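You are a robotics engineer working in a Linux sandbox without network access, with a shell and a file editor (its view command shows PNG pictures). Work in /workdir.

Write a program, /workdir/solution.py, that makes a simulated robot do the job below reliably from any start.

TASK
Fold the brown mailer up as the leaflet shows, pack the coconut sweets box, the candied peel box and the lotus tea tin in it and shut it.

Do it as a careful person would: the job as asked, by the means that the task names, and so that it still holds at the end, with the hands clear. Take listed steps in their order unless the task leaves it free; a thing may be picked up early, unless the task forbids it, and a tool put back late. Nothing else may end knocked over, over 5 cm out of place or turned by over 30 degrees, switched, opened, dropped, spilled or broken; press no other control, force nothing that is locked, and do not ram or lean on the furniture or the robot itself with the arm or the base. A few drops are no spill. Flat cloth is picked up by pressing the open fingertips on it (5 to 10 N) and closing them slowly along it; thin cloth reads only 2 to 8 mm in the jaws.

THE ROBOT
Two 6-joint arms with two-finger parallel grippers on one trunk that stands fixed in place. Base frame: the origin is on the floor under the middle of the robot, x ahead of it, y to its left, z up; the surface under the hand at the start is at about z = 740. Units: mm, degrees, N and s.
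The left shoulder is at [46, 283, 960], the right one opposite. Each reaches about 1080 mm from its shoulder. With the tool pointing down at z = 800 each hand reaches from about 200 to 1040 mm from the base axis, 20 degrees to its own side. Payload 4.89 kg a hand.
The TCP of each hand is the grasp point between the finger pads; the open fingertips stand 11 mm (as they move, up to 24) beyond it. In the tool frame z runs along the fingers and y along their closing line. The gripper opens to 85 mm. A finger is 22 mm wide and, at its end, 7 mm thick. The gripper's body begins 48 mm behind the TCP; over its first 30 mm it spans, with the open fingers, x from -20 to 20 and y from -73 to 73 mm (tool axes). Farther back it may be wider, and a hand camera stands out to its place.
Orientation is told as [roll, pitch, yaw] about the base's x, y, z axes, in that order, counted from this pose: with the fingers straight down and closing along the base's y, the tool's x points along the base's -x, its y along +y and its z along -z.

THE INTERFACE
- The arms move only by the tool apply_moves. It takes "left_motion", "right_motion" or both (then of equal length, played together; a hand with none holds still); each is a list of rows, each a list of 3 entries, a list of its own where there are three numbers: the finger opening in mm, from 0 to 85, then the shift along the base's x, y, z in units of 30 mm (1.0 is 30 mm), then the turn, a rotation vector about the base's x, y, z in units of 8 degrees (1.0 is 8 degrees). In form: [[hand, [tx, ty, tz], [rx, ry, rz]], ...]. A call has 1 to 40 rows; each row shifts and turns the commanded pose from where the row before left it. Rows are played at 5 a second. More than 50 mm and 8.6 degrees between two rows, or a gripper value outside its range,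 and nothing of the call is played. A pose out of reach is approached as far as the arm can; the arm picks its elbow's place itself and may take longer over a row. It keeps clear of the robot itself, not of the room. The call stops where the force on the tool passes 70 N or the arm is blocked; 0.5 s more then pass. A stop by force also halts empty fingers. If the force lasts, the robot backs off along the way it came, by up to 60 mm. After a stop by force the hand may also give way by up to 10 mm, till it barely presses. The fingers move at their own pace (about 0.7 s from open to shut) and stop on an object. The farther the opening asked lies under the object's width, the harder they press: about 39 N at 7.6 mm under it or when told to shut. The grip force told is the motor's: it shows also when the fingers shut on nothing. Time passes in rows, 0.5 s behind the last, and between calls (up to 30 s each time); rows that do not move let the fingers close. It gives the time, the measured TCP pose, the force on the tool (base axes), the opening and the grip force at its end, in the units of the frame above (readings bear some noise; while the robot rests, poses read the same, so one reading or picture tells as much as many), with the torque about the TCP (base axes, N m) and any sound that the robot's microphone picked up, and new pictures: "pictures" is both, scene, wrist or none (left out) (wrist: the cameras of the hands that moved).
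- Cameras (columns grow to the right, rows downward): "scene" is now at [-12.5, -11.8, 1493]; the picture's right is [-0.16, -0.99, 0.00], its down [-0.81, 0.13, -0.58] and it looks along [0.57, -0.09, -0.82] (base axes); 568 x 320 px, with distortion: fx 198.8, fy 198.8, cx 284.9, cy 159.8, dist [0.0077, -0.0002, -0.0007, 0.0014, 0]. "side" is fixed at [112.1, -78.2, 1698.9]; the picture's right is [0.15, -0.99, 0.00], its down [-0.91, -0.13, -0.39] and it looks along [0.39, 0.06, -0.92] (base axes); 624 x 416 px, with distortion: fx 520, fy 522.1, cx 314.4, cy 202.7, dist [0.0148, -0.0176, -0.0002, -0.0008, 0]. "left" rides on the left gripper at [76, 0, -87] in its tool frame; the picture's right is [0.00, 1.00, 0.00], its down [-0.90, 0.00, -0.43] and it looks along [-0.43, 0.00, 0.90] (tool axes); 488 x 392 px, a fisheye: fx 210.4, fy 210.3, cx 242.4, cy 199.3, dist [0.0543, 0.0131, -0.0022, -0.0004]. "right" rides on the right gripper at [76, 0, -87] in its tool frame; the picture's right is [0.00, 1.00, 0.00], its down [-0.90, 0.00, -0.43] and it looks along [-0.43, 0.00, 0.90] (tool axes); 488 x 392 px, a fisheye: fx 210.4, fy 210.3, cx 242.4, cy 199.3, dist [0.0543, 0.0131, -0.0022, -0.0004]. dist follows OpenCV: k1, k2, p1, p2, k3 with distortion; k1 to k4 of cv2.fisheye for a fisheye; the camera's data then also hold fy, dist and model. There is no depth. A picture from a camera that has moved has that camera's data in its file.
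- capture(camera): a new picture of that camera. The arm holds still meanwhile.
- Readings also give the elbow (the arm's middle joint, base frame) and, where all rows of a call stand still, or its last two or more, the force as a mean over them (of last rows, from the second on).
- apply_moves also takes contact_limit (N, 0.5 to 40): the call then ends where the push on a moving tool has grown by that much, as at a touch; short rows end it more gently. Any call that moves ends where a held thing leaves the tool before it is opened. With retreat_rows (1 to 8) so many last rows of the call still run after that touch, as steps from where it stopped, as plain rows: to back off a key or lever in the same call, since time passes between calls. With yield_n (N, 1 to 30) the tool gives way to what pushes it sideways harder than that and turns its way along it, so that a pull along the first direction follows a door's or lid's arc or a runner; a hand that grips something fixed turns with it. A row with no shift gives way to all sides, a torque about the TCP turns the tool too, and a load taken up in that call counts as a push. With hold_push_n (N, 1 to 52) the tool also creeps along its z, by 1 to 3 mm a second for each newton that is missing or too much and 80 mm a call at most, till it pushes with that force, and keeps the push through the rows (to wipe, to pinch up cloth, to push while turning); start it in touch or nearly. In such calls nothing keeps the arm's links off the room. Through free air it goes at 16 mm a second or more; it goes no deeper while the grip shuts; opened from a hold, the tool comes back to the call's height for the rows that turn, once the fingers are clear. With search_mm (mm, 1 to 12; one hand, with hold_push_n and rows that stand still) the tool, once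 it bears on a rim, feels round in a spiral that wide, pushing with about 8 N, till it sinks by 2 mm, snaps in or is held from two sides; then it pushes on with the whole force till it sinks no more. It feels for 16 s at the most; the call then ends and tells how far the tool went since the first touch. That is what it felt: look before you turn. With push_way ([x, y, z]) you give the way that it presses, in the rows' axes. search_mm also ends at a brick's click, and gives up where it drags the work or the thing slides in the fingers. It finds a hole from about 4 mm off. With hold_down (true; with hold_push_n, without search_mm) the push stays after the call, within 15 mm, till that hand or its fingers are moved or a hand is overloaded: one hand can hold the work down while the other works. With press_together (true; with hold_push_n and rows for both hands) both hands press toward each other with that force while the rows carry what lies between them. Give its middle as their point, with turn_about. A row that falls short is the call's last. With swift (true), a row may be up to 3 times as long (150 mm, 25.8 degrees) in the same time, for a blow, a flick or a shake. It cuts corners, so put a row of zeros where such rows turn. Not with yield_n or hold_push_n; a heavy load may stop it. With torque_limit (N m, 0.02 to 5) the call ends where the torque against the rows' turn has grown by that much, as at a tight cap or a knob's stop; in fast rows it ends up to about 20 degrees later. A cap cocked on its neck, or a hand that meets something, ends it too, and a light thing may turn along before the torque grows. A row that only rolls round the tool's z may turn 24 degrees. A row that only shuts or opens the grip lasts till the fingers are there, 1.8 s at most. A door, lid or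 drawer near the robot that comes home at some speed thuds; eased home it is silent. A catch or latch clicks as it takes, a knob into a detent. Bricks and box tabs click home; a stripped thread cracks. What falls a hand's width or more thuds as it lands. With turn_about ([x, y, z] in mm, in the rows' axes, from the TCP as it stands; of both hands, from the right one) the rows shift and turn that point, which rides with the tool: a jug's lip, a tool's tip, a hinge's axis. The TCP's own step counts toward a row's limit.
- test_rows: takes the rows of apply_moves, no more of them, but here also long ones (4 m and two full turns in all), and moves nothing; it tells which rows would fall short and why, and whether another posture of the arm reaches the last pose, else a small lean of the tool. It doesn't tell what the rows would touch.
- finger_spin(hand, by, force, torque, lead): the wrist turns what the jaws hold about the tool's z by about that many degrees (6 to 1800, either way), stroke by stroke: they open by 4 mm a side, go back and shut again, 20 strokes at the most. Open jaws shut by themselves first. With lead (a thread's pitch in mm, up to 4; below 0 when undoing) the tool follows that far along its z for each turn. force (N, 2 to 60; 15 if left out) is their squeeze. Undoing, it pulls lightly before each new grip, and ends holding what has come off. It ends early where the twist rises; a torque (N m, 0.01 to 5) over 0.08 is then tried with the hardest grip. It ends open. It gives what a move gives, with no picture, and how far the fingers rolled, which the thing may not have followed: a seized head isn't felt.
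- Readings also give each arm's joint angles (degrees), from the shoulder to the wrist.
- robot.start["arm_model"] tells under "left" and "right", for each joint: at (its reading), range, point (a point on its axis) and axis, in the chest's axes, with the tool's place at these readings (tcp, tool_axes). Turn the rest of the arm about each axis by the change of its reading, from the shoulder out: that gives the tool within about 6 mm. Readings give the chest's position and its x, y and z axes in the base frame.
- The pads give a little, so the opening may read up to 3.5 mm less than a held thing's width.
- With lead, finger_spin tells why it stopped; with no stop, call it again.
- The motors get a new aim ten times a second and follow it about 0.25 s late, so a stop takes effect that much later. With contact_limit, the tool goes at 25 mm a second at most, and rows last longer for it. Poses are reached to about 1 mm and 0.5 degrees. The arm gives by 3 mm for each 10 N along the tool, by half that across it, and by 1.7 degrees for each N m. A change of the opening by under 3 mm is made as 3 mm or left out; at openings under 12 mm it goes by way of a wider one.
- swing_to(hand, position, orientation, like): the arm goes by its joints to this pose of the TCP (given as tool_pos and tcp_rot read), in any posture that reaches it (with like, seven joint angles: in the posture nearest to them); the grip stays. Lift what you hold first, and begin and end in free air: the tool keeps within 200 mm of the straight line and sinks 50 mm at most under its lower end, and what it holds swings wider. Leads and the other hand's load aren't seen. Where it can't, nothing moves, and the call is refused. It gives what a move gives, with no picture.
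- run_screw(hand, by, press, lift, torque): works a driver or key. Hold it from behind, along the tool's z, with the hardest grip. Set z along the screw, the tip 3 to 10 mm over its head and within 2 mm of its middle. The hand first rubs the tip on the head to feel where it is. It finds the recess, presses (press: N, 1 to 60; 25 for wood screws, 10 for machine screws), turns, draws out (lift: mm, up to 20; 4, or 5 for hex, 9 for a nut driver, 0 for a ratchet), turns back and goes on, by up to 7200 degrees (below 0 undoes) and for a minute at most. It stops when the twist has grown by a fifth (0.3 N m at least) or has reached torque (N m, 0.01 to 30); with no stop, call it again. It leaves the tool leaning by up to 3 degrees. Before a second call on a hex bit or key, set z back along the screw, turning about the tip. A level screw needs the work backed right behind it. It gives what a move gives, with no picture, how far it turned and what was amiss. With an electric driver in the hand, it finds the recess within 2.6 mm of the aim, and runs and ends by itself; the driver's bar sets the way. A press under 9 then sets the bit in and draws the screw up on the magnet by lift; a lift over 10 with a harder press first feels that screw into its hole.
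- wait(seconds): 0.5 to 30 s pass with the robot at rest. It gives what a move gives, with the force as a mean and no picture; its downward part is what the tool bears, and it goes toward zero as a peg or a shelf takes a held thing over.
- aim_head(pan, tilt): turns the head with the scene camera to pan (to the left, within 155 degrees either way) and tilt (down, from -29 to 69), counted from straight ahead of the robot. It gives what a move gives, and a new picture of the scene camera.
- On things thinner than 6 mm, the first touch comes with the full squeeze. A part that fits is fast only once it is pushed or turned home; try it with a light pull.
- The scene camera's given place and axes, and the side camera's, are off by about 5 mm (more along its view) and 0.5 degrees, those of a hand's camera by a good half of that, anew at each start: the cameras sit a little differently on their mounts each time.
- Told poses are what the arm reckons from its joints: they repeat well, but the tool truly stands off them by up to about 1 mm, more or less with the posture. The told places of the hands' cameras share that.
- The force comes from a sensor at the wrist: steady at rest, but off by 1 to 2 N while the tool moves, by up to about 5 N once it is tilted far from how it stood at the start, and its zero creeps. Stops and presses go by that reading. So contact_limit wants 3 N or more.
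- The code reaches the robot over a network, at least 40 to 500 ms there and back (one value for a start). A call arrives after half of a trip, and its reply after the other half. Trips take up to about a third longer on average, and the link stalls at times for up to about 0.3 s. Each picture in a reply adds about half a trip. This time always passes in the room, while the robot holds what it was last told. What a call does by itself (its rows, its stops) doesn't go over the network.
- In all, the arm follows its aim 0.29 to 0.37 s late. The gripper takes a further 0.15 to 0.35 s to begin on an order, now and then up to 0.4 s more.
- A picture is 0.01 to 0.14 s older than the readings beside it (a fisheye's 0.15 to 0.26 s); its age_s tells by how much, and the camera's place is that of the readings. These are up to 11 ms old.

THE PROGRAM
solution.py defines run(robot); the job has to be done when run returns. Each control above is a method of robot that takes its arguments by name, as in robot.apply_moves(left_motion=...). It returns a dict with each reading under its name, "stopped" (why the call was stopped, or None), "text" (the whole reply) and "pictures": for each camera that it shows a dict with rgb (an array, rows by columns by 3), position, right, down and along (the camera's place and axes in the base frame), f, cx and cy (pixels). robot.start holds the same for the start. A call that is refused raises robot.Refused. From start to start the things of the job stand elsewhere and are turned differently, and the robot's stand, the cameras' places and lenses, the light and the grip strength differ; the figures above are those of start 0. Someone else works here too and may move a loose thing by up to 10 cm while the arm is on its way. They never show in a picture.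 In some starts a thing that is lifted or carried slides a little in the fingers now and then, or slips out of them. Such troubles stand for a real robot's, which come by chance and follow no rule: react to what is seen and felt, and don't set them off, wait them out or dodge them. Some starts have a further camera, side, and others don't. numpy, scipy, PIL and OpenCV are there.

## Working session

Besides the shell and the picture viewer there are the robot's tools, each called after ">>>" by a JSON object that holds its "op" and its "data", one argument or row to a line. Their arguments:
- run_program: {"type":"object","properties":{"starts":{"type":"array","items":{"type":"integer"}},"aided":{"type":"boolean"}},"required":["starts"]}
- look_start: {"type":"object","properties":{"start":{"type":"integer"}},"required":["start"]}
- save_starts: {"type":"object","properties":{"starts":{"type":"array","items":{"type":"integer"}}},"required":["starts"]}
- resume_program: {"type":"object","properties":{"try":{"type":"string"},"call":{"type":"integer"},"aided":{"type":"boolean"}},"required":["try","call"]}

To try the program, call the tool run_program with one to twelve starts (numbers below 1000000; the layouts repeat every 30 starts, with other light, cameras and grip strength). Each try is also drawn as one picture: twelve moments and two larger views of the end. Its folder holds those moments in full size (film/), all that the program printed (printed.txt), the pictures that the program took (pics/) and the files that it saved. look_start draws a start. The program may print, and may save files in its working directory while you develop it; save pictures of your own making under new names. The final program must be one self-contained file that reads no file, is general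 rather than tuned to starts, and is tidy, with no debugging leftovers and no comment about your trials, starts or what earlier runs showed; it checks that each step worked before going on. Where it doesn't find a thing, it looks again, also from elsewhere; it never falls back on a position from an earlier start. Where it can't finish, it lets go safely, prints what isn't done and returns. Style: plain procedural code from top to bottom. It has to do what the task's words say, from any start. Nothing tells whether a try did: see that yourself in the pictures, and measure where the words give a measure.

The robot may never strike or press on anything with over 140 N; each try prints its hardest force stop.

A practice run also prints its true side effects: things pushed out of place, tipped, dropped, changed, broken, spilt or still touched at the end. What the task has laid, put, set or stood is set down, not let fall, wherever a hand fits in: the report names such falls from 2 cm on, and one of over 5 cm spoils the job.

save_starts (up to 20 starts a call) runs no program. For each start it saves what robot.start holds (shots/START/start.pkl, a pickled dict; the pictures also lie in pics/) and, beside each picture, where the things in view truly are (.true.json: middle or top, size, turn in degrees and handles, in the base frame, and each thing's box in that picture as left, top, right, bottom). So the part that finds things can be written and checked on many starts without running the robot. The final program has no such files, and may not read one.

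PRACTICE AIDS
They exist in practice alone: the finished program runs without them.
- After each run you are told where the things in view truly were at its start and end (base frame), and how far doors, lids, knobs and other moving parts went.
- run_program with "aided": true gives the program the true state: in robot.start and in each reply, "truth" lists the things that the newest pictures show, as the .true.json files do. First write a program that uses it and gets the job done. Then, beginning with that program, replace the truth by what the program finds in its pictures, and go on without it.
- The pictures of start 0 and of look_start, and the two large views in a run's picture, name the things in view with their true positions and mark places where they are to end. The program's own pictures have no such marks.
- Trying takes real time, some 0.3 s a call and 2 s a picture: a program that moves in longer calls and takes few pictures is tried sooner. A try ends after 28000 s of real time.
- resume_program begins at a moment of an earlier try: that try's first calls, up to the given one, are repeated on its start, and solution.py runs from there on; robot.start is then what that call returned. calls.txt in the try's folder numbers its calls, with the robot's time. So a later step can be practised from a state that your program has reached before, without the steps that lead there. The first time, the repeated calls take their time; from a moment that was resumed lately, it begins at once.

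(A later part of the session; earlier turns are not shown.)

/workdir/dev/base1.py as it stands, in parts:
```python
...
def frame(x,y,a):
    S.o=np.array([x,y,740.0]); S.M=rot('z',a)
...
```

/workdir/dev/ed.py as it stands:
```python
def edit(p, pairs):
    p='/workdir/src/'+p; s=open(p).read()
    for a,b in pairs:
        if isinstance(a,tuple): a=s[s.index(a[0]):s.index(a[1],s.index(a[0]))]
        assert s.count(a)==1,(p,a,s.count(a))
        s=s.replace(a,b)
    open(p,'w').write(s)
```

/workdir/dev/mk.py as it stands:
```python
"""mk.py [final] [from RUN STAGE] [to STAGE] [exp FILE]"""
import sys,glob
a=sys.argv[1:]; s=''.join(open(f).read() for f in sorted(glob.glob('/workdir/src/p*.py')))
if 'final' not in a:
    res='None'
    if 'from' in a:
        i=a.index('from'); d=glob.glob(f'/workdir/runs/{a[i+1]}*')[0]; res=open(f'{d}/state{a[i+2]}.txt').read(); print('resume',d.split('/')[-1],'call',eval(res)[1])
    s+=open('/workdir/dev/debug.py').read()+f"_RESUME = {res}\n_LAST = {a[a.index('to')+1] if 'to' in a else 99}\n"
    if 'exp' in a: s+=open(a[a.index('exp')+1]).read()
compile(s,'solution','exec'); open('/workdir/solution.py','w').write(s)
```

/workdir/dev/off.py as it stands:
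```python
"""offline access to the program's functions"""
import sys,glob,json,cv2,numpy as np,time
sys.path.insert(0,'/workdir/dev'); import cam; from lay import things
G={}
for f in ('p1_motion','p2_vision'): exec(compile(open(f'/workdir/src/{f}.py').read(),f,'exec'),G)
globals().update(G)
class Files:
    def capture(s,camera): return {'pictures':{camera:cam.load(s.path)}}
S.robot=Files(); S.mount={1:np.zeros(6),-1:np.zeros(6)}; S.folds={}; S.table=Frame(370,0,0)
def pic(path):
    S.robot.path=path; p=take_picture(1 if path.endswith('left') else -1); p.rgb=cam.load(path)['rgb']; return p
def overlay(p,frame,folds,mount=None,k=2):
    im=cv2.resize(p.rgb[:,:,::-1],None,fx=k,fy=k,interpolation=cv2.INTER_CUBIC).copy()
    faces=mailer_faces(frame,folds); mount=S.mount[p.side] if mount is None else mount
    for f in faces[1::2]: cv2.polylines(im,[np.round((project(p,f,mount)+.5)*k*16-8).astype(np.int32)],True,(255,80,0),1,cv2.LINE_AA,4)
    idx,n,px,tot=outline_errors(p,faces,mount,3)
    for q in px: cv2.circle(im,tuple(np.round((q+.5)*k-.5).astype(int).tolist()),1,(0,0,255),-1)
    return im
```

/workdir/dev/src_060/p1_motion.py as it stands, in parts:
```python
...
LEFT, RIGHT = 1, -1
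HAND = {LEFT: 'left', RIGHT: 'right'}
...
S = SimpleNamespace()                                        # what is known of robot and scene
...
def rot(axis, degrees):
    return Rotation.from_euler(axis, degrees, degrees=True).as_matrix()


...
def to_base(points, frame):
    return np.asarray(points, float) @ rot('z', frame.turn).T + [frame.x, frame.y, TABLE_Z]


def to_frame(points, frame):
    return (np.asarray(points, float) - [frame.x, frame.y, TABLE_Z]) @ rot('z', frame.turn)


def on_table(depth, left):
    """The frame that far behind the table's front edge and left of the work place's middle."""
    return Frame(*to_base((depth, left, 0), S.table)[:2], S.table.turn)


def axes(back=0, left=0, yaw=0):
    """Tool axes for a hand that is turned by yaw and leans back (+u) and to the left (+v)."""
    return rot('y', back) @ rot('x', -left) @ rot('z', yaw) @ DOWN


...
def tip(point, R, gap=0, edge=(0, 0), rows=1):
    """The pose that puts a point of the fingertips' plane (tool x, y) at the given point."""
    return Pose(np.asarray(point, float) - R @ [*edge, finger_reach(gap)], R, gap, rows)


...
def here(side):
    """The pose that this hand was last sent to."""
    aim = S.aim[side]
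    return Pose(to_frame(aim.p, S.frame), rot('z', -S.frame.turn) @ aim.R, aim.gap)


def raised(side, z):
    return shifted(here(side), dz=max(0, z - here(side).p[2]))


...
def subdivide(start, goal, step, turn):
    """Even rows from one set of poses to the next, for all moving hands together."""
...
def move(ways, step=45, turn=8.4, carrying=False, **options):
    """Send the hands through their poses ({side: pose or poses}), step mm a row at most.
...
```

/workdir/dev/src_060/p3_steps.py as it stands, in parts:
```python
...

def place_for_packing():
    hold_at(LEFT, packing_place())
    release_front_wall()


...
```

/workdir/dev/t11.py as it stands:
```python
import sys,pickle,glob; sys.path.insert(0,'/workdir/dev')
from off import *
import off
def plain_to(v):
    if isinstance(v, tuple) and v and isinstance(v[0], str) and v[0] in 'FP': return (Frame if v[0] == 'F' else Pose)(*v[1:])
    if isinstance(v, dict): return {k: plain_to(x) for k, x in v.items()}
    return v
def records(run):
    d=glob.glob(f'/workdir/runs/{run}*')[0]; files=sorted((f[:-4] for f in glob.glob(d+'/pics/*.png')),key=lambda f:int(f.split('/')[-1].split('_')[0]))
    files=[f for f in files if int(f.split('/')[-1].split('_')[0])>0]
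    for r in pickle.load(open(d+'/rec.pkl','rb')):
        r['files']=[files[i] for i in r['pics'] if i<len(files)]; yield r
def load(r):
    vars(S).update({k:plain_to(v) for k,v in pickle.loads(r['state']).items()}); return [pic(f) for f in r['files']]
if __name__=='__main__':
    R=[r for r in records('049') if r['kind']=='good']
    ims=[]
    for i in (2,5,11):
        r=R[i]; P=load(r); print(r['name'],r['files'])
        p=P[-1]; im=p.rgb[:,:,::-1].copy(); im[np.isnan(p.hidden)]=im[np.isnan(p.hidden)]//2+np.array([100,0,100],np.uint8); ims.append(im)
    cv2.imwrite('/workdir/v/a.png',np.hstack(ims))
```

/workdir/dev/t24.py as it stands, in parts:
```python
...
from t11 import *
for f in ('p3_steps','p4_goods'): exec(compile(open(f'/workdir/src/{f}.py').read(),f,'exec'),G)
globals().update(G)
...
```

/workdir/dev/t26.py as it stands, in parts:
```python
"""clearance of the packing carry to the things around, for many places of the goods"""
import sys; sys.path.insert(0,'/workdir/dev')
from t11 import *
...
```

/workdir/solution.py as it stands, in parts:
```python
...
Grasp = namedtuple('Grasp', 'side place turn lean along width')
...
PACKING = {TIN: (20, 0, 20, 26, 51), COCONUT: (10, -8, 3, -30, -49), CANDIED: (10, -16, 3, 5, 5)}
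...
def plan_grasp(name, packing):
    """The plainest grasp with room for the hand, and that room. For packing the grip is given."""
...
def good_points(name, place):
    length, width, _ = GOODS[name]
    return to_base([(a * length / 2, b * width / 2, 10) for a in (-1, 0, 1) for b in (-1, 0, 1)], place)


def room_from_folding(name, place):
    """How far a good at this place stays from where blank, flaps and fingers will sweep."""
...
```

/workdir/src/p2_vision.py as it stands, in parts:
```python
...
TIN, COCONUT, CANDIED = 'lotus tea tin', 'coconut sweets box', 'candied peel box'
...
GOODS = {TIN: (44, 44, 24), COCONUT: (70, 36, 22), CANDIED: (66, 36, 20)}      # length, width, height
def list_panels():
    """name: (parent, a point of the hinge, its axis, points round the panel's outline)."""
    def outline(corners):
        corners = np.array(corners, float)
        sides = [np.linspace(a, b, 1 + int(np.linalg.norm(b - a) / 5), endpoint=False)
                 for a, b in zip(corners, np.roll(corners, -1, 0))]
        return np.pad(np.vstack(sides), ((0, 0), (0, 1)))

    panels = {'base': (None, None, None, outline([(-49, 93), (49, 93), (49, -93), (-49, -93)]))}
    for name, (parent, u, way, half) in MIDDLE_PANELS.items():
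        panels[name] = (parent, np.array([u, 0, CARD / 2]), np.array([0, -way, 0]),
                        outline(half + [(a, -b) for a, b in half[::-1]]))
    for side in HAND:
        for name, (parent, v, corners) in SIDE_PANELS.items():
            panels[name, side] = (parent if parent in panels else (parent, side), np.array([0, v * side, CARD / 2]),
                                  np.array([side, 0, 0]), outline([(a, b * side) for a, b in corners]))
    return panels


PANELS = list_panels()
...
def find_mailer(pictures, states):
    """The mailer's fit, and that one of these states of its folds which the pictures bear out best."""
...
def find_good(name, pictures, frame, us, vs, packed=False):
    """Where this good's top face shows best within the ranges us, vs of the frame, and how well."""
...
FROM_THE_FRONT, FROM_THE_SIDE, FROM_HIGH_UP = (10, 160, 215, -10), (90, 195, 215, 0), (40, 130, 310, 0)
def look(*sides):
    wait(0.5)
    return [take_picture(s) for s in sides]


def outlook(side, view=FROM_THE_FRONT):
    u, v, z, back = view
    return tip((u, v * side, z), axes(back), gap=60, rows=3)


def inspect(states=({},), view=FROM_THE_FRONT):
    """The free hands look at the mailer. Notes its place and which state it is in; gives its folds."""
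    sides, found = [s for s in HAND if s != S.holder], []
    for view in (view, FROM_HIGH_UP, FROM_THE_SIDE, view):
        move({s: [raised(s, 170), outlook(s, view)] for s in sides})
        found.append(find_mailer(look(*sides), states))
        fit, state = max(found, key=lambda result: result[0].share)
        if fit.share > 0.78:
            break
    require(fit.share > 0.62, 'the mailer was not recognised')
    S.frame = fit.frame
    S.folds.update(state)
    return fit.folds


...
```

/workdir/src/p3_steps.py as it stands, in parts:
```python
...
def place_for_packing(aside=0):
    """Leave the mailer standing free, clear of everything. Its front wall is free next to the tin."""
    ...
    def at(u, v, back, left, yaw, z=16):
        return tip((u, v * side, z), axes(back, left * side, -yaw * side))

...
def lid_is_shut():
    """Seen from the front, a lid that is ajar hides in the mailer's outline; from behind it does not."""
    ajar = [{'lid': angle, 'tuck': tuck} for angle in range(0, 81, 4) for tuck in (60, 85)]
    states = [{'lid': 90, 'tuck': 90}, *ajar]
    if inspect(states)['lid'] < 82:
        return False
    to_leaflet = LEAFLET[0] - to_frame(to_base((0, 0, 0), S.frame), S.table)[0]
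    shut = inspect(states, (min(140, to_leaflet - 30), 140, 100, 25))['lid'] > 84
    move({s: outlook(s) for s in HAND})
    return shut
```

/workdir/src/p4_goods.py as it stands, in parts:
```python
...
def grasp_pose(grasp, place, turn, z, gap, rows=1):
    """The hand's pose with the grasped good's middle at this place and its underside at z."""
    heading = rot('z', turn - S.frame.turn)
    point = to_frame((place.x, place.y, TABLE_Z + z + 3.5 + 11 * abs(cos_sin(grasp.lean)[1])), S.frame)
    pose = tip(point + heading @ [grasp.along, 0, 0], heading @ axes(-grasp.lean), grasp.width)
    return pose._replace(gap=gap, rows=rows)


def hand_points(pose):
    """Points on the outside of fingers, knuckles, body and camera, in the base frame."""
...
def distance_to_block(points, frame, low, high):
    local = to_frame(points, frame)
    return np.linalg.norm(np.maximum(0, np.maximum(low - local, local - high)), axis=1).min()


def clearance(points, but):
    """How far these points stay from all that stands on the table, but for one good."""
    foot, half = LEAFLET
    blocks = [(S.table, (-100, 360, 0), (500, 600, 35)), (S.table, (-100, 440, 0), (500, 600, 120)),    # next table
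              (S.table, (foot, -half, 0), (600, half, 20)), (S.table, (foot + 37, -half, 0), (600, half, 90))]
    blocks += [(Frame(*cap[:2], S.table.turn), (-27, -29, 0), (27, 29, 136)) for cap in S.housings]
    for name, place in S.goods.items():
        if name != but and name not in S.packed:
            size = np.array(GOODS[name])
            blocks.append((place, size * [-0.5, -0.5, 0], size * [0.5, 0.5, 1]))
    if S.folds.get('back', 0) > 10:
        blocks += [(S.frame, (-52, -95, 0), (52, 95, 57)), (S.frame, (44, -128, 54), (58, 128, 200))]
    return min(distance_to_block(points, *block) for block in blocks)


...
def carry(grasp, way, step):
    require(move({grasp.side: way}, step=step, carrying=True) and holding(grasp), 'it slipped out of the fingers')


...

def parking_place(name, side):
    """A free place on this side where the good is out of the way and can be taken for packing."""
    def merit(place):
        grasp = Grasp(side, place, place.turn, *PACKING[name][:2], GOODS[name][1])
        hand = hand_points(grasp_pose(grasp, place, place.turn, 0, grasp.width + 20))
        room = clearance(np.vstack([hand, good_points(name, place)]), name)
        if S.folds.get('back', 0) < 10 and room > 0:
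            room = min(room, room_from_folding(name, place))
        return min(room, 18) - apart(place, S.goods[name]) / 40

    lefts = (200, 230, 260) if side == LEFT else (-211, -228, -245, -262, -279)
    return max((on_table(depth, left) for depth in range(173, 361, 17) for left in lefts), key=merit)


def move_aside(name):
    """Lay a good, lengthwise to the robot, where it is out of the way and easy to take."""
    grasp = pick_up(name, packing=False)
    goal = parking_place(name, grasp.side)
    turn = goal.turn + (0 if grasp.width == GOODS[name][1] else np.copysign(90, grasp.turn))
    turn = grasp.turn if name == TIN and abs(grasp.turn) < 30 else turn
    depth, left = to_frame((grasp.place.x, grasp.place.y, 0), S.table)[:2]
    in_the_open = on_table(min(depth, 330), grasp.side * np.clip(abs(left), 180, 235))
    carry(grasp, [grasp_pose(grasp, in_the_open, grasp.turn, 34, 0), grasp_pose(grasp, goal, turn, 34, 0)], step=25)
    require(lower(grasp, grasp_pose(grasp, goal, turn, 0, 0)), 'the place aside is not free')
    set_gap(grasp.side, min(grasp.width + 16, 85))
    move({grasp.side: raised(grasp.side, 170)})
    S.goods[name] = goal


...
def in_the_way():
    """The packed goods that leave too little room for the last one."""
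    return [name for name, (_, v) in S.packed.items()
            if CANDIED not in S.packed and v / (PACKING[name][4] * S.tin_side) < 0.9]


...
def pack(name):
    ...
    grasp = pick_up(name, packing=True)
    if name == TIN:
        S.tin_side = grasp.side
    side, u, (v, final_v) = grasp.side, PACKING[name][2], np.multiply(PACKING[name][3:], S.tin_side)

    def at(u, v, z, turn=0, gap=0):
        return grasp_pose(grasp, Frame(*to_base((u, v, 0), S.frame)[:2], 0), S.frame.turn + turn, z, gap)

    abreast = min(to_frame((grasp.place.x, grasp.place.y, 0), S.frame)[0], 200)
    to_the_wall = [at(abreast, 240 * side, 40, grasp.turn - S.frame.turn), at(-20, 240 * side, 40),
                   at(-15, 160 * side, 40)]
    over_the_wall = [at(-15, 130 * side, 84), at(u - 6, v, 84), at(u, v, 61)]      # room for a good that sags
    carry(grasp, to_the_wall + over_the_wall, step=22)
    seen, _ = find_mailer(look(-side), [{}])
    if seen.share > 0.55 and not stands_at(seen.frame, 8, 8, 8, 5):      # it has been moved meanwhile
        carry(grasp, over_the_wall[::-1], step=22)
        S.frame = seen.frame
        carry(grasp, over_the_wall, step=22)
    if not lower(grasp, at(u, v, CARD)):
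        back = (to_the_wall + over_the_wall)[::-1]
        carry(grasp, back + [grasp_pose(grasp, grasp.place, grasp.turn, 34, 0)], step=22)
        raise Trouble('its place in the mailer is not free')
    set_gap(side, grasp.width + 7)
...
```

```bash
cd /workdir && cp -r src dev/src_065 && cat > /tmp/e.py <<'E'
import sys; sys.path.insert(0,'/workdir/dev')
from ed import edit
edit('p4_goods.py', [
("    return np.linalg.norm(np.maximum(0, np.maximum(low - local, local - high)), axis=1).min()",
 "    return np.linalg.norm(np.maximum(0, np.maximum(low - local, local - high)), axis=-1).min(-1)"),
("""        blocks += [(S.frame, (-52, -95, 0), (52, 95, 57)), (S.frame, (44, -128, 54), (58, 128, 200))]
    return min(distance_to_block(points, *block) for block in blocks)
""", """        blocks += [(S.frame, (-52, -95, 0), (52, 95, 57)), (S.frame, (44, -128, 54), (58, 128, 143)),
                   (S.frame, (40, -84, 54), (62, 84, 200))]
    return np.min([distance_to_block(points, *block) for block in blocks], axis=0)


def roomiest(ways, name, grasp):
    \"\"\"That one of these ways on which the hand with its good stays clearest of everything.\"\"\"
    def tightness(way):
        stops = [{grasp.side: pose._replace(gap=grasp.width)} for pose in (here(grasp.side), *way)]
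        poses = [row[grasp.side] for leg in zip(stops, stops[1:]) for row in subdivide(*leg, 15, 8)]
        return np.sum(np.maximum(0, 20 - clearance(np.array([hand_points(pose) for pose in poses]), name)) ** 3)
    return min(ways, key=tightness)
"""),
("""    depth, left = to_frame((grasp.place.x, grasp.place.y, 0), S.table)[:2]
    in_the_open = on_table(min(depth, 330), grasp.side * np.clip(abs(left), 180, 235))
    carry(grasp, [grasp_pose(grasp, in_the_open, grasp.turn, 34, 0), grasp_pose(grasp, goal, turn, 34, 0)], step=25)
""", """    depth = to_frame((grasp.place.x, grasp.place.y, 0), S.table)[0]
    ways = [[grasp_pose(grasp, on_table(min(depth, behind), lane * grasp.side), angle, 34, 0)
             for angle in (grasp.turn, turned)] + [grasp_pose(grasp, goal, turn, 34, 0)]
            for lane in (235, 210, 185, 260) for behind in (330, 370, 250) for turned in (grasp.turn, turn)]
    carry(grasp, roomiest(ways, name, grasp), step=25)
"""),
("""    place_for_packing()
    for other in in_the_way():
""", """    stand_by()
    place_for_packing()
    for other in in_the_way():
"""),
("""        move_aside(name)
        place_for_packing()
    move({s: [raised(s, 170), outlook(s)] for s in HAND})
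""", """        move_aside(name)
        stand_by()
        place_for_packing()
"""),
("""    abreast = min(to_frame((grasp.place.x, grasp.place.y, 0), S.frame)[0], 200)
    to_the_wall = [at(abreast, 240 * side, 40, grasp.turn - S.frame.turn), at(-20, 240 * side, 40),
                   at(-15, 160 * side, 40)]
""", """    abreast = np.minimum(to_frame((grasp.place.x, grasp.place.y, 0), S.frame)[0], (200, 250, 140, -20))
    ways = [[at(first, lane * side, 40, grasp.turn - S.frame.turn), at(turned, lane * side, 40),
             at(-20, lane * side, 40), at(-15, 160 * side, 40)]
            for lane in (240, 220, 200, 260) for first in abreast for turned in (-20, first)]
    to_the_wall = roomiest(ways, name, grasp)
"""),
("if seen.share > 0.55 and", "if seen.share > 0.42 and"),
("""    for side in HAND:
        move({side: tip((45, 0, 235), axes(), 60)})
        pictures = look(side)
        move({side: outlook(side)})
        for good in [*S.packed, name]:
            place, score = find_good(good, pictures, S.frame, (-50, 51), (-87, 88), packed=True)
""", """    windows = {good: np.clip((v - 55, v + 56), -87, 88) for good, (_, v) in S.packed.items()}
    for side in HAND:
        move({side: tip((45, 0, 235), axes(), 60)})
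        pictures = look(side)
        move({side: outlook(side)})
        for good, vs in {**windows, name: (-87, 88)}.items():
            place, score = find_good(good, pictures, S.frame, (-50, 51), vs, packed=True)
"""),
])
edit('p2_vision.py', [
("""def inspect(states=({},), view=FROM_THE_FRONT):
    \"\"\"The free hands look at the mailer. Notes its place and which state it is in; gives its folds.\"\"\"
    sides, found = [s for s in HAND if s != S.holder], []
    for view in (view, FROM_HIGH_UP, FROM_THE_SIDE, view):
        move({s: [raised(s, 170), outlook(s, view)] for s in sides})
        found.append(find_mailer(look(*sides), states))
""", """def stand_by(view=FROM_THE_FRONT):
    \"\"\"Bring the free hands to their outlooks; gives their sides.\"\"\"
    sides = [s for s in HAND if s != S.holder]
    move({s: [raised(s, 170), outlook(s, view)] for s in sides})
    return sides


def inspect(states=({},), view=FROM_THE_FRONT):
    \"\"\"The free hands look at the mailer. Notes its place and which state it is in; gives its folds.\"\"\"
    found = []
    for view in (view, FROM_HIGH_UP, FROM_THE_SIDE, view):
        found.append(find_mailer(look(*stand_by(view)), states))
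"""),
])
edit('p3_steps.py', [("""    move({s: outlook(s) for s in HAND})
    return shut""", """    stand_by()
    return shut""")])
E
python3 /tmp/e.py && grep -n "def pack" -A24 src/p4_goods.py
```

```text
212:def pack(name):
213-    """Take a good from the table and lay it in its place in the mailer."""
214-    stand_by()
215-    place_for_packing()
216-    for other in in_the_way():
217-        nudge(S.tin_side, other, *S.packed[other])
218-    if name in S.packed:
219-        return
220-    if plan_grasp(name, packing=True)[1] < 5:
221-        grasp, room = plan_grasp(name, packing=False)
222-        if room < 3:      # it lies right beside the mailer
223-            place_for_packing(aside=-60 * grasp.side)
224-        move_aside(name)
225-        stand_by()
226-        place_for_packing()
227-    grasp = pick_up(name, packing=True)
228-    if name == TIN:
229-        S.tin_side = grasp.side
230-    side, u, (v, final_v) = grasp.side, PACKING[name][2], np.multiply(PACKING[name][3:], S.tin_side)
231-
232-    def at(u, v, z, turn=0, gap=0):
233-        return grasp_pose(grasp, Frame(*to_base((u, v, 0), S.frame)[:2], 0), S.frame.turn + turn, z, gap)
234-
235-    abreast = np.minimum(to_frame((grasp.place.x, grasp.place.y, 0), S.frame)[0], (200, 250, 140, -20))
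236-    ways = [[at(first, lane * side, 40, grasp.turn - S.frame.turn), at(turned, lane * side, 40),
```

```bash
cd /workdir && cat > dev/t26.py <<'E'
"""clearance of the carries to the things around, for many places of the goods"""
import sys; sys.path.insert(0,'/workdir/dev')
from t11 import *
for f in ('p3_steps','p4_goods'): exec(compile(open(f'/workdir/src/{f}.py').read(),f,'exec'),G)
globals().update(G)
class Stop(Exception): pass
seen=set(); out=[]; cur={}
def fake_pick(name,packing):
    g,room=plan_grasp(name,packing); p=grasp_pose(g,g.place,g.turn,34,0)
    S.aim[g.side]=p._replace(p=to_base(p.p,S.frame),R=rot('z',S.frame.turn)@p.R); cur.update(room=room,name=name,packing=packing); return g
def fake_carry(g,way,step):
    if cur['packing']: way=way[:4]
    way=[here(g.side),*way]; P=[]
    for a,b in zip(way,way[1:]): P+=[p[0] for p in subdivide({0:a},{0:b},10,5)]
    c=clearance(np.array([hand_points(p._replace(gap=g.width)) for p in P]),cur['name'])
    w=[np.round(to_frame(to_base(p.p,S.frame),S.table)[:2]).astype(int).tolist() for p in way[1:3]]
    out.append((c.min(),d.split('/')[-1],cur['name'][:4],'pack' if cur['packing'] else 'aside',np.round(to_frame((g.place.x,g.place.y,0),S.table)[:2]).astype(int).tolist(),round(g.turn),g.lean,'room',round(cur['room']),'start',round(c[0]),'min',round(c.min()),'at',c.argmin(),len(c),w,round(time.time()-t0,1))); raise Stop
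G.update(pick_up=fake_pick,carry=fake_carry,stand_by=lambda:0,place_for_packing=lambda aside=0:0,in_the_way=lambda:[])
for d in sorted(glob.glob('/workdir/runs/05[6-9]_*')+glob.glob('/workdir/runs/06[0-35]_*')):
    try: R=[r for r in pickle.load(open(d+'/rec.pkl','rb')) if r['kind']=='good' and r['args'][1]==(-70,70)]
    except Exception as e: continue
    for r in R:
        vars(S).update({k:plain_to(v) for k,v in pickle.loads(r['state']).items()})
        name=r['name']; key=(int(d.split('start')[-1])%30,name,S.folds.get('back',0)>10)
        if key in seen: continue
        seen.add(key); t0=time.time()
        try: (G['pack'] if key[2] else G['move_aside'])(name)
        except Stop: pass
for o in sorted(out)[:22]: print(*o[1:])
print(len(out), max(o[-1] for o in out))
E
python3 dev/t26.py
```

```text
063_start70 cand aside [118, -188] -34 0 room 112 start 116 min 0 at 18 19 [[118, -185], [118, -185]] 0.1
057_start51 lotu pack [361, -264] 90 20 room 14 start 14 min 9 at 4 36 [[357, -203], [129, -194]] 0.1
057_start57 lotu aside [346, -185] 0 0 room 26 start 40 min 12 at 16 17 [[250, -210], [250, -210]] 0.2
056_start50 cand aside [118, -254] 68 0 room 49 start 45 min 14 at 12 23 [[118, -260], [118, -260]] 0.1
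057_start55 cand aside [80, -252] -2 0 room 16 start 28 min 14 at 20 31 [[80, -210], [80, -210]] 0.1
057_start61 cand aside [115, -264] -94 0 room 21 start 31 min 14 at 15 31 [[115, -185], [115, -185]] 0.1
063_start73 cand aside [157, -276] -26 36 room 20 start 33 min 14 at 21 31 [[145, -204], [143, -210]] 0.1
056_start49 cand aside [106, -236] -36 0 room 40 start 52 min 14 at 28 34 [[106, -185], [106, -185]] 0.1
057_start54 cand pack [241, -287] -134 10 room 22 start 29 min 14 at 11 49 [[149, -220], [115, -235]] 0.1
056_start46 cand pack [112, -292] -122 10 room 17 start 33 min 16 at 8 41 [[116, -218], [86, -235]] 0.1
058_start65 coco pack [241, 198] 0 10 room 16 start 16 min 16 at 0 33 [[229, 266], [94, 266]] 0.1
063_start68 lotu aside [178, -268] -45 0 room 15 start 31 min 18 at 12 24 [[178, -210], [178, -210]] 0.2
056_start49 cand pack [82, -304] -26 10 room 13 start 18 min 18 at 0 23 [[64, -207], [118, -215]] 0.1
056_start44 coco pack [327, 198] 0 10 room 19 start 19 min 19 at 0 33 [[315, 265], [176, 265]] 0.1
058_start60 cand pack [205, -288] -130 10 room 22 start 33 min 20 at 5 42 [[218, -239], [167, -255]] 0.1
063_start71 lotu aside [302, -98] 0 0 room 65 start 72 min 20 at 9 18 [[302, -235], [302, -235]] 0.2
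057_start56 lotu pack [220, -275] -45 20 room 30 start 41 min 20 at 3 26 [[215, -231], [96, -235]] 0.1
058_start63 lotu pack [328, -299] -60 20 room 25 start 33 min 21 at 7 38 [[181, -229], [178, -235]] 0.1
058_start62 cand pack [214, -296] -106 10 room 28 start 40 min 21 at 5 40 [[191, -235], [166, -254]] 0.1
057_start61 lotu aside [166, -192] 15 0 room 22 start 27 min 21 at 3 14 [[166, -235], [166, -235]] 0.2
056_start47 coco pack [312, 262] 44 10 room 28 start 27 min 22 at 1 25 [[303, 238], [174, 246]] 0.1
057_start58 coco aside [307, 199] 0 0 room 23 start 23 min 23 at 0 9 [[307, 235], [307, 235]] 0.1
139 0.2
```

```bash
cd /workdir && grep -B1 -A12 'STAGE 0' runs/063_start70/log.txt | cut -c1-150; grep -A8 'STAGE 11' runs/063_start70/log.txt | cut -c1-150;  grep -A4 'STAGE 13' runs/063_start70/log.txt | cut -c1-150; python3 - <<'E'
import sys; sys.path.insert(0,'/workdir/dev')
from t11 import *
for f in ('p3_steps','p4_goods'): exec(compile(open(f'/workdir/src/{f}.py').read(),f,'exec'),G)
globals().update(G)
d='/workdir/runs/063_start70'
r=[r for r in pickle.load(open(d+'/rec.pkl','rb')) if r['kind']=='good' and r['args'][1]==(-70,70) and r['name']==CANDIED][0]
vars(S).update({k:plain_to(v) for k,v in pickle.loads(r['state']).items()})
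print(to_frame(S.housings,S.table).round(), {n[:4]:to_frame((p.x,p.y,0),S.table)[:2].round() for n,p in S.goods.items()}, to_frame((S.frame.x,S.frame.y,0),S.table), S.frame.turn)
name=CANDIED; side=-1
for depth in range(173,361,17):
    row=[]
    for left in (-194,-211,-228,-245,-262,-279):
        place=on_table(depth,left)
        grasp = Grasp(side, place, place.turn, *PACKING[name][:2], GOODS[name][1])
        hand = hand_points(grasp_pose(grasp, place, place.turn, 0, grasp.width + 20))
        hand2 = hand_points(grasp_pose(grasp._replace(lean=0,along=0), place, place.turn, 0, grasp.width + 16))
        row.append('%3d/%3d/%3d'%(clearance(np.vstack([hand, good_points(name, place)]), name),clearance(hand2,name),room_from_folding(name,place)))
    print(depth,*row,sep='  ')
E
```

```text
STAGE 0 survey call 0 t=0.0
  lotu 16 locate sc0.93 at[212,-179],-0 err(-1.7,-0.4,0) z12 tilt0
  coco 16 locate sc0.87 at[274,273],18 err(-0.2,-1.2,-0) z11 tilt0
  cand 16 locate sc0.83 at[116,-184],-36 err(-1.7,4.5,-1) z10 tilt0
  table [301.6, -51.5, -0.2] blank [444.9, 18.9, 11.3] 2
STAGE 1 clear the work place call 16 t=16.4
  lotu 19 pick_up sc0.90 at[213,-178],-0 err(-1.2,0.1,0) z12 tilt0
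    0 MOVED 20 pick_up:1076<move_aside:1137 lotus t [42.0, -26.0, 0.0] tilt 0
While trying to clear the work place: the lotus tea tin does not sit right in the jaws.
  lotu 30 locate sc0.89 at[272,-215],-0 err(-0.8,-0.7,0) z12 tilt0
  coco 30 locate sc0.89 at[274,273],16 err(-0.2,-1.2,-2) z11 tilt0
  cand 30 locate sc0.96 at[118,-188],-34 err(-0.2,-0.0,1) z10 tilt0
  look 34 work_place_is_clear sh0.97 moved(0.3,-0.4,0.0) err(0.2,-0.4,-0.7) 
STAGE 11 pack the lotus tea tin call 251 t=497.7
  lotu 254 pick_up sc0.95 at[274,-228],-0 err(-0.9,0.3,0) z12 tilt0
  look 271 is_packed sh0.91 moved(0.1,0.0,-0.0) err(-0.7,-0.5,-0.4) 
  lotu 274 is_packed sc0.77 at[21,-52],-0 err(-0.6,-0.1,0) z15 tilt0
STAGE 12 pack the coconut sweets box call 275 t=540.9
  coco 278 pick_up sc0.93 at[275,272],18 err(0.5,-2.0,-0) z11 tilt0
  jaws 283 coco True true off [0.0, -0.0]
  look 297 is_packed sh0.92 moved(-0.1,0.1,-0.1) err(-0.8,-0.4,-0.5) 
  coco 300 is_packed sc0.90 at[5,51],-12 err(1.1,-1.4,-1) z14 tilt0
STAGE 13 pack the candied peel box call 301 t=584.4
  cand 304 pick_up sc0.97 at[174,-278],-0 err(-1.6,1.2,-1) z10 tilt0
  jaws 309 cand True true off [-0.0, -0.0]
  cand 317 pick_up sc0.96 at[170,-246],2 err(-2.0,-0.2,2) z10 tilt0
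  jaws 322 cand True true off [2.0, 0.0]
[[ 300. -378.  124.]
 [ 195. -378.  124.]] {'lotu': array([ 275., -228.]), 'coco': array([274., 273.]), 'cand': array([ 118., -188.])} [ 143.31943118   70.71504554 -740.        ] 11.348470762687247
173   47/ 69/  0   47/ 61/  0   44/ 44/  0   28/ 27/  0   13/ 10/  4    7/  0/ 21
190   30/ 52/  0   30/ 52/  0   30/ 44/  0   26/ 27/  0    9/ 10/  4    0/  0/ 21
207   13/ 35/  0   13/ 35/  0   13/ 35/  0   13/ 27/  0    9/ 10/  4    0/  0/ 21
224    0/ 17/  0    0/ 18/  5    0/ 18/  6    0/ 17/  6    0/ 10/  7    0/  0/ 21
241    0/  1/  0    0/  1/  5    0/  4/ 21    0/  1/ 23    0/  1/ 23    0/  0/ 31
258    0/  0/  0    0/  0/  5    0/  3/ 21    0/  0/ 39    0/  0/ 40    0/  0/ 45
275    0/  0/  0    0/  0/  5    0/  3/ 21    0/  0/ 39    0/  0/ 56    0/  0/ 60
292    0/  0/  0    0/  0/  5    0/  3/ 21    0/  0/ 39    0/  0/ 56    0/  0/ 73
309    0/  0/  0    0/  0/  5    0/  4/ 21    0/  1/ 39    0/  1/ 56    0/  0/ 73
326    0/ 17/  0    0/ 17/  5    0/ 18/ 21    0/ 17/ 39    0/ 10/ 56    0/  0/ 73
343    7/ 29/  0    7/ 29/  5    7/ 29/ 21    7/ 27/ 39    9/ 10/ 56    0/  0/ 73
360    0/ 11/  0    0/ 11/  5    0/ 12/ 22    0/ 12/ 39    9/ 12/ 56    0/ 15/ 73
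```

```bash
cd /workdir && cat > /tmp/e.py <<'E'
import sys; sys.path.insert(0,'/workdir/dev')
from ed import edit
edit('p4_goods.py', [
(("def parking_place(name, side):", "        if S.folds.get('back', 0) < 10 and room > 0:"),
'''def parking_place(name, grasp, turn):
    """A free place where this grasp can leave the good out of the way, ready to be taken for packing."""
    def merit(place):
        for_packing = Grasp(grasp.side, place, place.turn, *PACKING[name][:2], GOODS[name][1])
        hands = [hand_points(grasp_pose(g, place, angle, 0, min(g.width + 20, 85)))
                 for g, angle in ((grasp, turn), (for_packing, place.turn))]
        room = clearance(np.vstack([*hands, good_points(name, place)]), name)
'''),
("if side == LEFT else (-211", "if grasp.side == LEFT else (-211"),
("""    goal = parking_place(name, grasp.side)
    turn = goal.turn + (0""", """    turn = S.table.turn + (0"""),
("""abs(grasp.turn) < 30 else turn
""", """abs(grasp.turn) < 30 else turn
    goal = parking_place(name, grasp, turn)
"""),
])
E
python3 /tmp/e.py && python3 dev/t26.py | head -12; sed -n '/^def room_from_folding/,/^def clear_work/p' src/p4_goods.py
```

```text
057_start51 lotu pack [361, -264] 90 20 room 14 start 14 min 9 at 4 36 [[357, -203], [129, -194]] 0.1
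057_start57 lotu aside [346, -185] 0 0 room 26 start 40 min 12 at 16 17 [[250, -210], [250, -210]] 0.2
056_start50 cand aside [118, -254] 68 0 room 49 start 45 min 14 at 12 23 [[118, -260], [118, -260]] 0.1
057_start55 cand aside [80, -252] -2 0 room 16 start 28 min 14 at 20 31 [[80, -210], [80, -210]] 0.1
063_start70 cand aside [118, -188] -34 0 room 112 start 116 min 14 at 21 32 [[118, -185], [118, -185]] 0.1
063_start73 cand aside [157, -276] -26 36 room 20 start 33 min 14 at 21 31 [[145, -204], [143, -210]] 0.1
056_start49 cand aside [106, -236] -36 0 room 40 start 52 min 14 at 28 34 [[106, -185], [106, -185]] 0.1
057_start54 cand pack [241, -287] -134 10 room 22 start 29 min 14 at 11 49 [[149, -220], [115, -235]] 0.1
057_start61 cand aside [115, -264] -94 0 room 21 start 31 min 15 at 11 12 [[115, -235], [115, -235]] 0.1
056_start46 cand pack [112, -292] -122 10 room 17 start 33 min 16 at 8 41 [[116, -218], [86, -235]] 0.1
058_start65 coco pack [241, 198] 0 10 room 16 start 16 min 16 at 0 33 [[229, 266], [94, 266]] 0.1
063_start68 lotu aside [178, -268] -45 0 room 15 start 31 min 18 at 12 24 [[178, -210], [178, -210]] 0.2
def room_from_folding(name, place):
    """How far a good at this place stays from where blank, flaps and fingers will sweep."""
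    size = np.array(GOODS[name]) / 2
    room = min(distance_to_block(good_points(name, place), S.table, *block) for block in (
        ((0, -240, 0), (185, 200, 30)), ((60, -195, 0), (185, 280, 30)), ((0, -188, 0), (350, 150, 30))))
    for share in np.linspace(0, 1, 5):
        blank = Frame(*(np.array(S.frame) * (1 - share) + np.array(on_table(*AT_EDGE)) * share))
        room = min(room, distance_to_block(np.vstack(mailer_faces(blank, {})), place, -size, size))
    return room


def parking_place(name, grasp, turn):
    """A free place where this grasp can leave the good out of the way, ready to be taken for packing."""
    def merit(place):
        for_packing = Grasp(grasp.side, place, place.turn, *PACKING[name][:2], GOODS[name][1])
        hands = [hand_points(grasp_pose(g, place, angle, 0, min(g.width + 20, 85)))
                 for g, angle in ((grasp, turn), (for_packing, place.turn))]
        room = clearance(np.vstack([*hands, good_points(name, place)]), name)
        if S.folds.get('back', 0) < 10 and room > 0:
            room = min(room, room_from_folding(name, place))
        return min(room, 18) - apart(place, S.goods[name]) / 40

    lefts = (200, 230, 260) if grasp.side == LEFT else (-211, -228, -245, -262, -279)
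    return max((on_table(depth, left) for depth in range(173, 361, 17) for left in lefts), key=merit)


def move_aside(name):
    """Lay a good, lengthwise to the robot, where it is out of the way and easy to take."""
    grasp = pick_up(name, packing=False)
    turn = S.table.turn + (0 if grasp.width == GOODS[name][1] else np.copysign(90, grasp.turn))
    turn = grasp.turn if name == TIN and abs(grasp.turn) < 30 else turn
    goal = parking_place(name, grasp, turn)
    depth = to_frame((grasp.place.x, grasp.place.y, 0), S.table)[0]
    ways = [[grasp_pose(grasp, on_table(min(depth, behind), lane * grasp.side), angle, 34, 0)
             for angle in (grasp.turn, turned)] + [grasp_pose(grasp, goal, turn, 34, 0)]
            for lane in (235, 210, 185, 260) for behind in (330, 370, 250) for turned in (grasp.turn, turn)]
    carry(grasp, roomiest(ways, name, grasp), step=25)
    require(lower(grasp, grasp_pose(grasp, goal, turn, 0, 0)), 'the place aside is not free')
    set_gap(grasp.side, min(grasp.width + 16, 85))
    move({grasp.side: raised(grasp.side, 170)})
    S.goods[name] = goal


def clear_work_place():
```

```bash
cd /workdir && python3 dev/mk.py && awk 'length>116' src/*.py
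```

```text
        best = max((Frame(best.x + dx, best.y + dy, best.turn + dt) for dx in shifts for dy in shifts for dt in turns),
```

>>> {"op": "run_program", "data": {
  "starts": [68,108,111,83,84,85,86,87,88,89],
  "aided": true
}}

```text
start 68: the program ran to its end; ended at 700 s after 387 calls; force stops 0; side effects: none; picture: runs/066_start68/film.png
truly, at the start (base frame, mm): brown mailer middle [398.0, 55.0, 741.0], turned -86.0 degrees; coconut sweets box middle [497.0, 293.0, 751.0], turned -47.0 degrees; brown mailer inside top [402.0, 56.0, 743.0], turned -86.0 degrees; candied peel box middle [569.0, -187.0, 750.0], turned -164.0 degrees; lotus tea tin middle [480.0, -216.0, 752.0], turned -94.0 degrees; filter housing middle [601.0, -328.0, 807.0], turned -90.0 degrees; filter housing middle [496.0, -328.0, 807.0], turned -90.0 degrees; brown mailer left lid wing middle [540.0, 167.0, 741.0], turned to 0.0 degrees (shut 90.0, open 0.0); filter housing middle [391.0, -328.0, 807.0], turned -90.0 degrees; brown mailer left back ear middle [464.0, 172.0, 741.0], turned to 0.0 degrees (shut 90.0, open 0.0); leaflet middle [800.0, 83.0, 873.0], turned -91.0 degrees; brown mailer tuck flap middle [617.0, 72.0, 741.0], turned to -0.0 degrees (shut 90.0, open 0.0); brown mailer lid middle [547.0, 66.0, 741.0], turned to -0.0 degrees (shut 90.0, open 0.0); brown mailer left inner wall middle [385.0, 234.0, 741.0], turned to -0.0 degrees (shut 90.0, open 0.0); brown mailer left wall top middle [387.0, 205.0, 741.0], turned to -0.0 degrees (shut 90.0, open 0.0); brown mailer left outer wall middle [389.0, 175.0, 741.0], turned to -0.0 degrees (shut 90.0, open 0.0)
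truly, at the end (base frame, mm): brown mailer middle [513.0, 57.0, 741.0], turned -86.0 degrees; coconut sweets box middle [516.0, 110.0, 754.0], turned -10.0 degrees; brown mailer inside top [517.0, 57.0, 743.0], turned -86.0 degrees; candied peel box middle [517.0, 54.0, 753.0], turned -175.0 degrees; lotus tea tin middle [536.0, 6.0, 755.0], turned -41.0 degrees; brown mailer left wall top middle [506.0, 147.0, 794.0], turned to 91.1 degrees (shut 90.0, open 0.0); brown mailer right wall top middle [520.0, -33.0, 794.0], turned to 93.3 degrees (shut 90.0, open 0.0); brown mailer left lid wing middle [508.0, 138.0, 773.0], turned to 92.2 degrees (shut 90.0, open 0.0); brown mailer left outer wall middle [506.0, 150.0, 768.0], turned to 89.5 degrees (shut 90.0, open 0.0); brown mailer right lid wing middle [520.0, -24.0, 773.0], turned to 93.2 degrees (shut 90.0, open 0.0); brown mailer right outer wall middle [520.0, -37.0, 768.0], turned to 89.5 degrees (shut 90.0, open 0.0); brown mailer left inner wall middle [507.0, 143.0, 769.0], turned to 88.1 degrees (shut 90.0, open 0.0); brown mailer right inner wall middle [520.0, -29.0, 768.0], turned to 85.9 degrees (shut 90.0, open 0.0); brown mailer left back ear middle [534.0, 149.0, 766.0], turned to 89.4 degrees (shut 90.0, open 0.0); brown mailer right back ear middle [547.0, -31.0, 766.0], turned to 89.4 degrees (shut 90.0, open 0.0); brown mailer left front ear middle [478.0, 144.0, 767.0], turned to 89.4 degrees (shut 90.0, open 0.0)
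truly, parts that move: brown mailer left lid wing turns from 90 (shut) to 0 (open) degrees: 0 at the start, -1.3 to 160.9 on the way, 92.2 at the end; brown mailer left back ear turns from 90 (shut) to 0 (open) degrees: 0 at the start, -25.3 to 143.1 on the way, 89.4 at the end; brown mailer tuck flap turns from 90 (shut) to 0 (open) degrees: -0 at the start, -0 to 117.9 on the way, 88 at the end; brown mailer lid turns from 90 (shut) to 0 (open) degrees: -0 at the start, -17.5 to 91.5 on the way, 91.4 at the end; brown mailer left inner wall turns from 90 (shut) to 0 (open) degrees: -0 at the start, -0 to 103.6 on the way, 88.1 at the end; brown mailer left wall top turns from 90 (shut) to 0 (open) degrees: -0 at the start, -0.6 to 94.8 on the way, 91.1 at the end; brown mailer left outer wall turns from 90 (shut) to 0 (open) degrees: -0 at the start, -1.7 to 90.5 on the way, 89.5 at the end; brown mailer right lid wing turns from 90 (shut) to 0 (open) degrees: 0 at the start, 0 to 158.3 on the way, 93.2 at the end

start 108: the program ran to its end; ended at 805 s after 387 calls; force stops 0; side effects: none; picture: runs/066_start108/film.png
truly, at the start (base frame, mm): brown mailer middle [540.0, -3.0, 741.0], turned -85.0 degrees; coconut sweets box middle [555.0, 256.0, 751.0], turned -157.0 degrees; brown mailer inside top [544.0, -3.0, 743.0], turned -85.0 degrees; candied peel box middle [684.0, -215.0, 750.0], turned 1.0 degrees; lotus tea tin middle [779.0, -280.0, 752.0], turned 128.0 degrees; filter housing middle [596.0, -378.0, 807.0], turned -90.0 degrees; filter housing middle [491.0, -378.0, 807.0], turned -90.0 degrees; brown mailer left inner wall middle [524.0, 175.0, 741.0], turned to -0.0 degrees (shut 90.0, open 0.0); brown mailer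 left wall top middle [527.0, 146.0, 741.0], turned to -0.0 degrees (shut 90.0, open 0.0); filter housing middle [701.0, -378.0, 807.0], turned -90.0 degrees; brown mailer left outer wall middle [529.0, 116.0, 741.0], turned to -0.0 degrees (shut 90.0, open 0.0); brown mailer right inner wall middle [555.0, -181.0, 741.0], turned to 0.0 degrees (shut 90.0, open 0.0); brown mailer left back ear middle [604.0, 114.0, 741.0], turned to 0.0 degrees (shut 90.0, open 0.0); brown mailer left front ear middle [456.0, 101.0, 741.0], turned to -0.0 degrees (shut 90.0, open 0.0); brown mailer right wall top middle [553.0, -153.0, 741.0], turned to -0.0 degrees (shut 90.0, open 0.0); brown mailer right outer wall middle [550.0, -123.0, 741.0], turned to -0.0 degrees (shut 90.0, open 0.0)
truly, at the end (base frame, mm): brown mailer middle [528.0, 9.0, 741.0], turned -85.0 degrees; coconut sweets box middle [529.0, 61.0, 754.0], turned 175.0 degrees; brown mailer inside top [532.0, 9.0, 743.0], turned -85.0 degrees; candied peel box middle [533.0, 4.0, 753.0], turned 4.0 degrees; lotus tea tin middle [554.0, -42.0, 755.0], turned 44.0 degrees; brown mailer right wall top middle [536.0, -81.0, 795.0], turned to 89.4 degrees (shut 90.0, open 0.0); brown mailer left wall top middle [521.0, 99.0, 794.0], turned to 91.5 degrees (shut 90.0, open 0.0); brown mailer right lid wing middle [536.0, -71.0, 773.0], turned to 93.8 degrees (shut 90.0, open 0.0); brown mailer left lid wing middle [523.0, 89.0, 773.0], turned to 95.6 degrees (shut 90.0, open 0.0); brown mailer left outer wall middle [520.0, 102.0, 768.0], turned to 89.5 degrees (shut 90.0, open 0.0); brown mailer right outer wall middle [536.0, -84.0, 768.0], turned to 89.5 degrees (shut 90.0, open 0.0); brown mailer right inner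 wall middle [536.0, -77.0, 769.0], turned to 89.8 degrees (shut 90.0, open 0.0); brown mailer left inner wall middle [521.0, 95.0, 769.0], turned to 87.7 degrees (shut 90.0, open 0.0); brown mailer right back ear middle [563.0, -79.0, 766.0], turned to 89.4 degrees (shut 90.0, open 0.0); brown mailer left back ear middle [548.0, 101.0, 766.0], turned to 89.4 degrees (shut 90.0, open 0.0); brown mailer left front ear middle [493.0, 96.0, 767.0], turned to 89.4 degrees (shut 90.0, open 0.0)
truly, parts that move: brown mailer left inner wall turns from 90 (shut) to 0 (open) degrees: -0 at the start, -0 to 109.8 on the way, 87.7 at the end; brown mailer left wall top turns from 90 (shut) to 0 (open) degrees: -0 at the start, -0.5 to 98.5 on the way, 91.5 at the end; brown mailer left outer wall turns from 90 (shut) to 0 (open) degrees: -0 at the start, -1.9 to 90.4 on the way, 89.5 at the end; brown mailer right inner wall turns from 90 (shut) to 0 (open) degrees: 0 at the start, 0 to 109.8 on the way, 89.8 at the end; brown mailer left back ear turns from 90 (shut) to 0 (open) degrees: 0 at the start, -25.7 to 142.5 on the way, 89.4 at the end; brown mailer left front ear turns from 90 (shut) to 0 (open) degrees: -0 at the start, -9 to 143.5 on the way, 89.4 at the end; brown mailer right wall top turns from 90 (shut) to 0 (open) degrees: -0 at the start, -0 to 98.9 on the way, 89.4 at the end; brown mailer right outer wall turns from 90 (shut) to 0 (open) degrees: -0 at the start, -0 to 90.4 on the way, 89.5 at the end

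start 111: the program ran to its end; ended at 813 s after 392 calls; force stops 0; side effects: none; picture: runs/066_start111/film.png
truly, at the start (base frame, mm): brown mailer middle [489.0, 15.0, 741.0], turned -64.0 degrees; coconut sweets box middle [665.0, 279.0, 751.0], turned -148.0 degrees; brown mailer inside top [492.0, 17.0, 743.0], turned -64.0 degrees; candied peel box middle [476.0, -251.0, 750.0], turned -66.0 degrees; lotus tea tin middle [713.0, -262.0, 752.0], turned -129.0 degrees; filter housing middle [651.0, -378.0, 807.0], turned -90.0 degrees; filter housing middle [546.0, -378.0, 807.0], turned -90.0 degrees; brown mailer left back ear middle [506.0, 148.0, 741.0], turned to 0.0 degrees (shut 90.0, open 0.0); brown mailer left lid wing middle [578.0, 172.0, 741.0], turned to 0.0 degrees (shut 90.0, open 0.0); filter housing middle [441.0, -378.0, 807.0], turned -90.0 degrees; yellow end piece middle [621.0, -458.0, 747.0], turned -90.0 degrees; brown mailer left inner wall middle [410.0, 176.0, 741.0], turned to -0.0 degrees (shut 90.0, open 0.0); brown mailer left wall top middle [422.0, 150.0, 741.0], turned to -0.0 degrees (shut 90.0, open 0.0); brown mailer left outer wall middle [436.0, 123.0, 741.0], turned to -0.0 degrees (shut 90.0, open 0.0); yellow end piece middle [531.0, -458.0, 747.0], turned -90.0 degrees; drip plate middle [443.0, 401.0, 747.0], turned -90.0 degrees
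truly, at the end (base frame, mm): brown mailer middle [512.0, 8.0, 741.0], turned -86.0 degrees; coconut sweets box middle [513.0, 59.0, 754.0], turned 180.0 degrees; brown mailer inside top [516.0, 8.0, 743.0], turned -86.0 degrees; candied peel box middle [517.0, 3.0, 753.0], turned 4.0 degrees; lotus tea tin middle [534.0, -44.0, 755.0], turned 142.0 degrees; brown mailer left wall top middle [507.0, 98.0, 795.0], turned to 88.9 degrees (shut 90.0, open 0.0); brown mailer right wall top middle [518.0, -82.0, 794.0], turned to 93.2 degrees (shut 90.0, open 0.0); brown mailer left lid wing middle [508.0, 88.0, 773.0], turned to 95.0 degrees (shut 90.0, open 0.0); brown mailer right lid wing middle [518.0, -72.0, 773.0], turned to 94.3 degrees (shut 90.0, open 0.0); brown mailer left outer wall middle [506.0, 102.0, 768.0], turned to 89.5 degrees (shut 90.0, open 0.0); brown mailer right outer wall middle [518.0, -85.0, 768.0], turned to 89.5 degrees (shut 90.0, open 0.0); brown mailer left inner wall middle [507.0, 94.0, 769.0], turned to 90.4 degrees (shut 90.0, open 0.0); brown mailer right inner wall middle [518.0, -78.0, 768.0], turned to 86.0 degrees (shut 90.0, open 0.0); brown mailer left back ear middle [534.0, 100.0, 766.0], turned to 89.4 degrees (shut 90.0, open 0.0); brown mailer right back ear middle [545.0, -80.0, 766.0], turned to 89.4 degrees (shut 90.0, open 0.0); brown mailer left front ear middle [478.0, 96.0, 767.0], turned to 89.4 degrees (shut 90.0, open 0.0)
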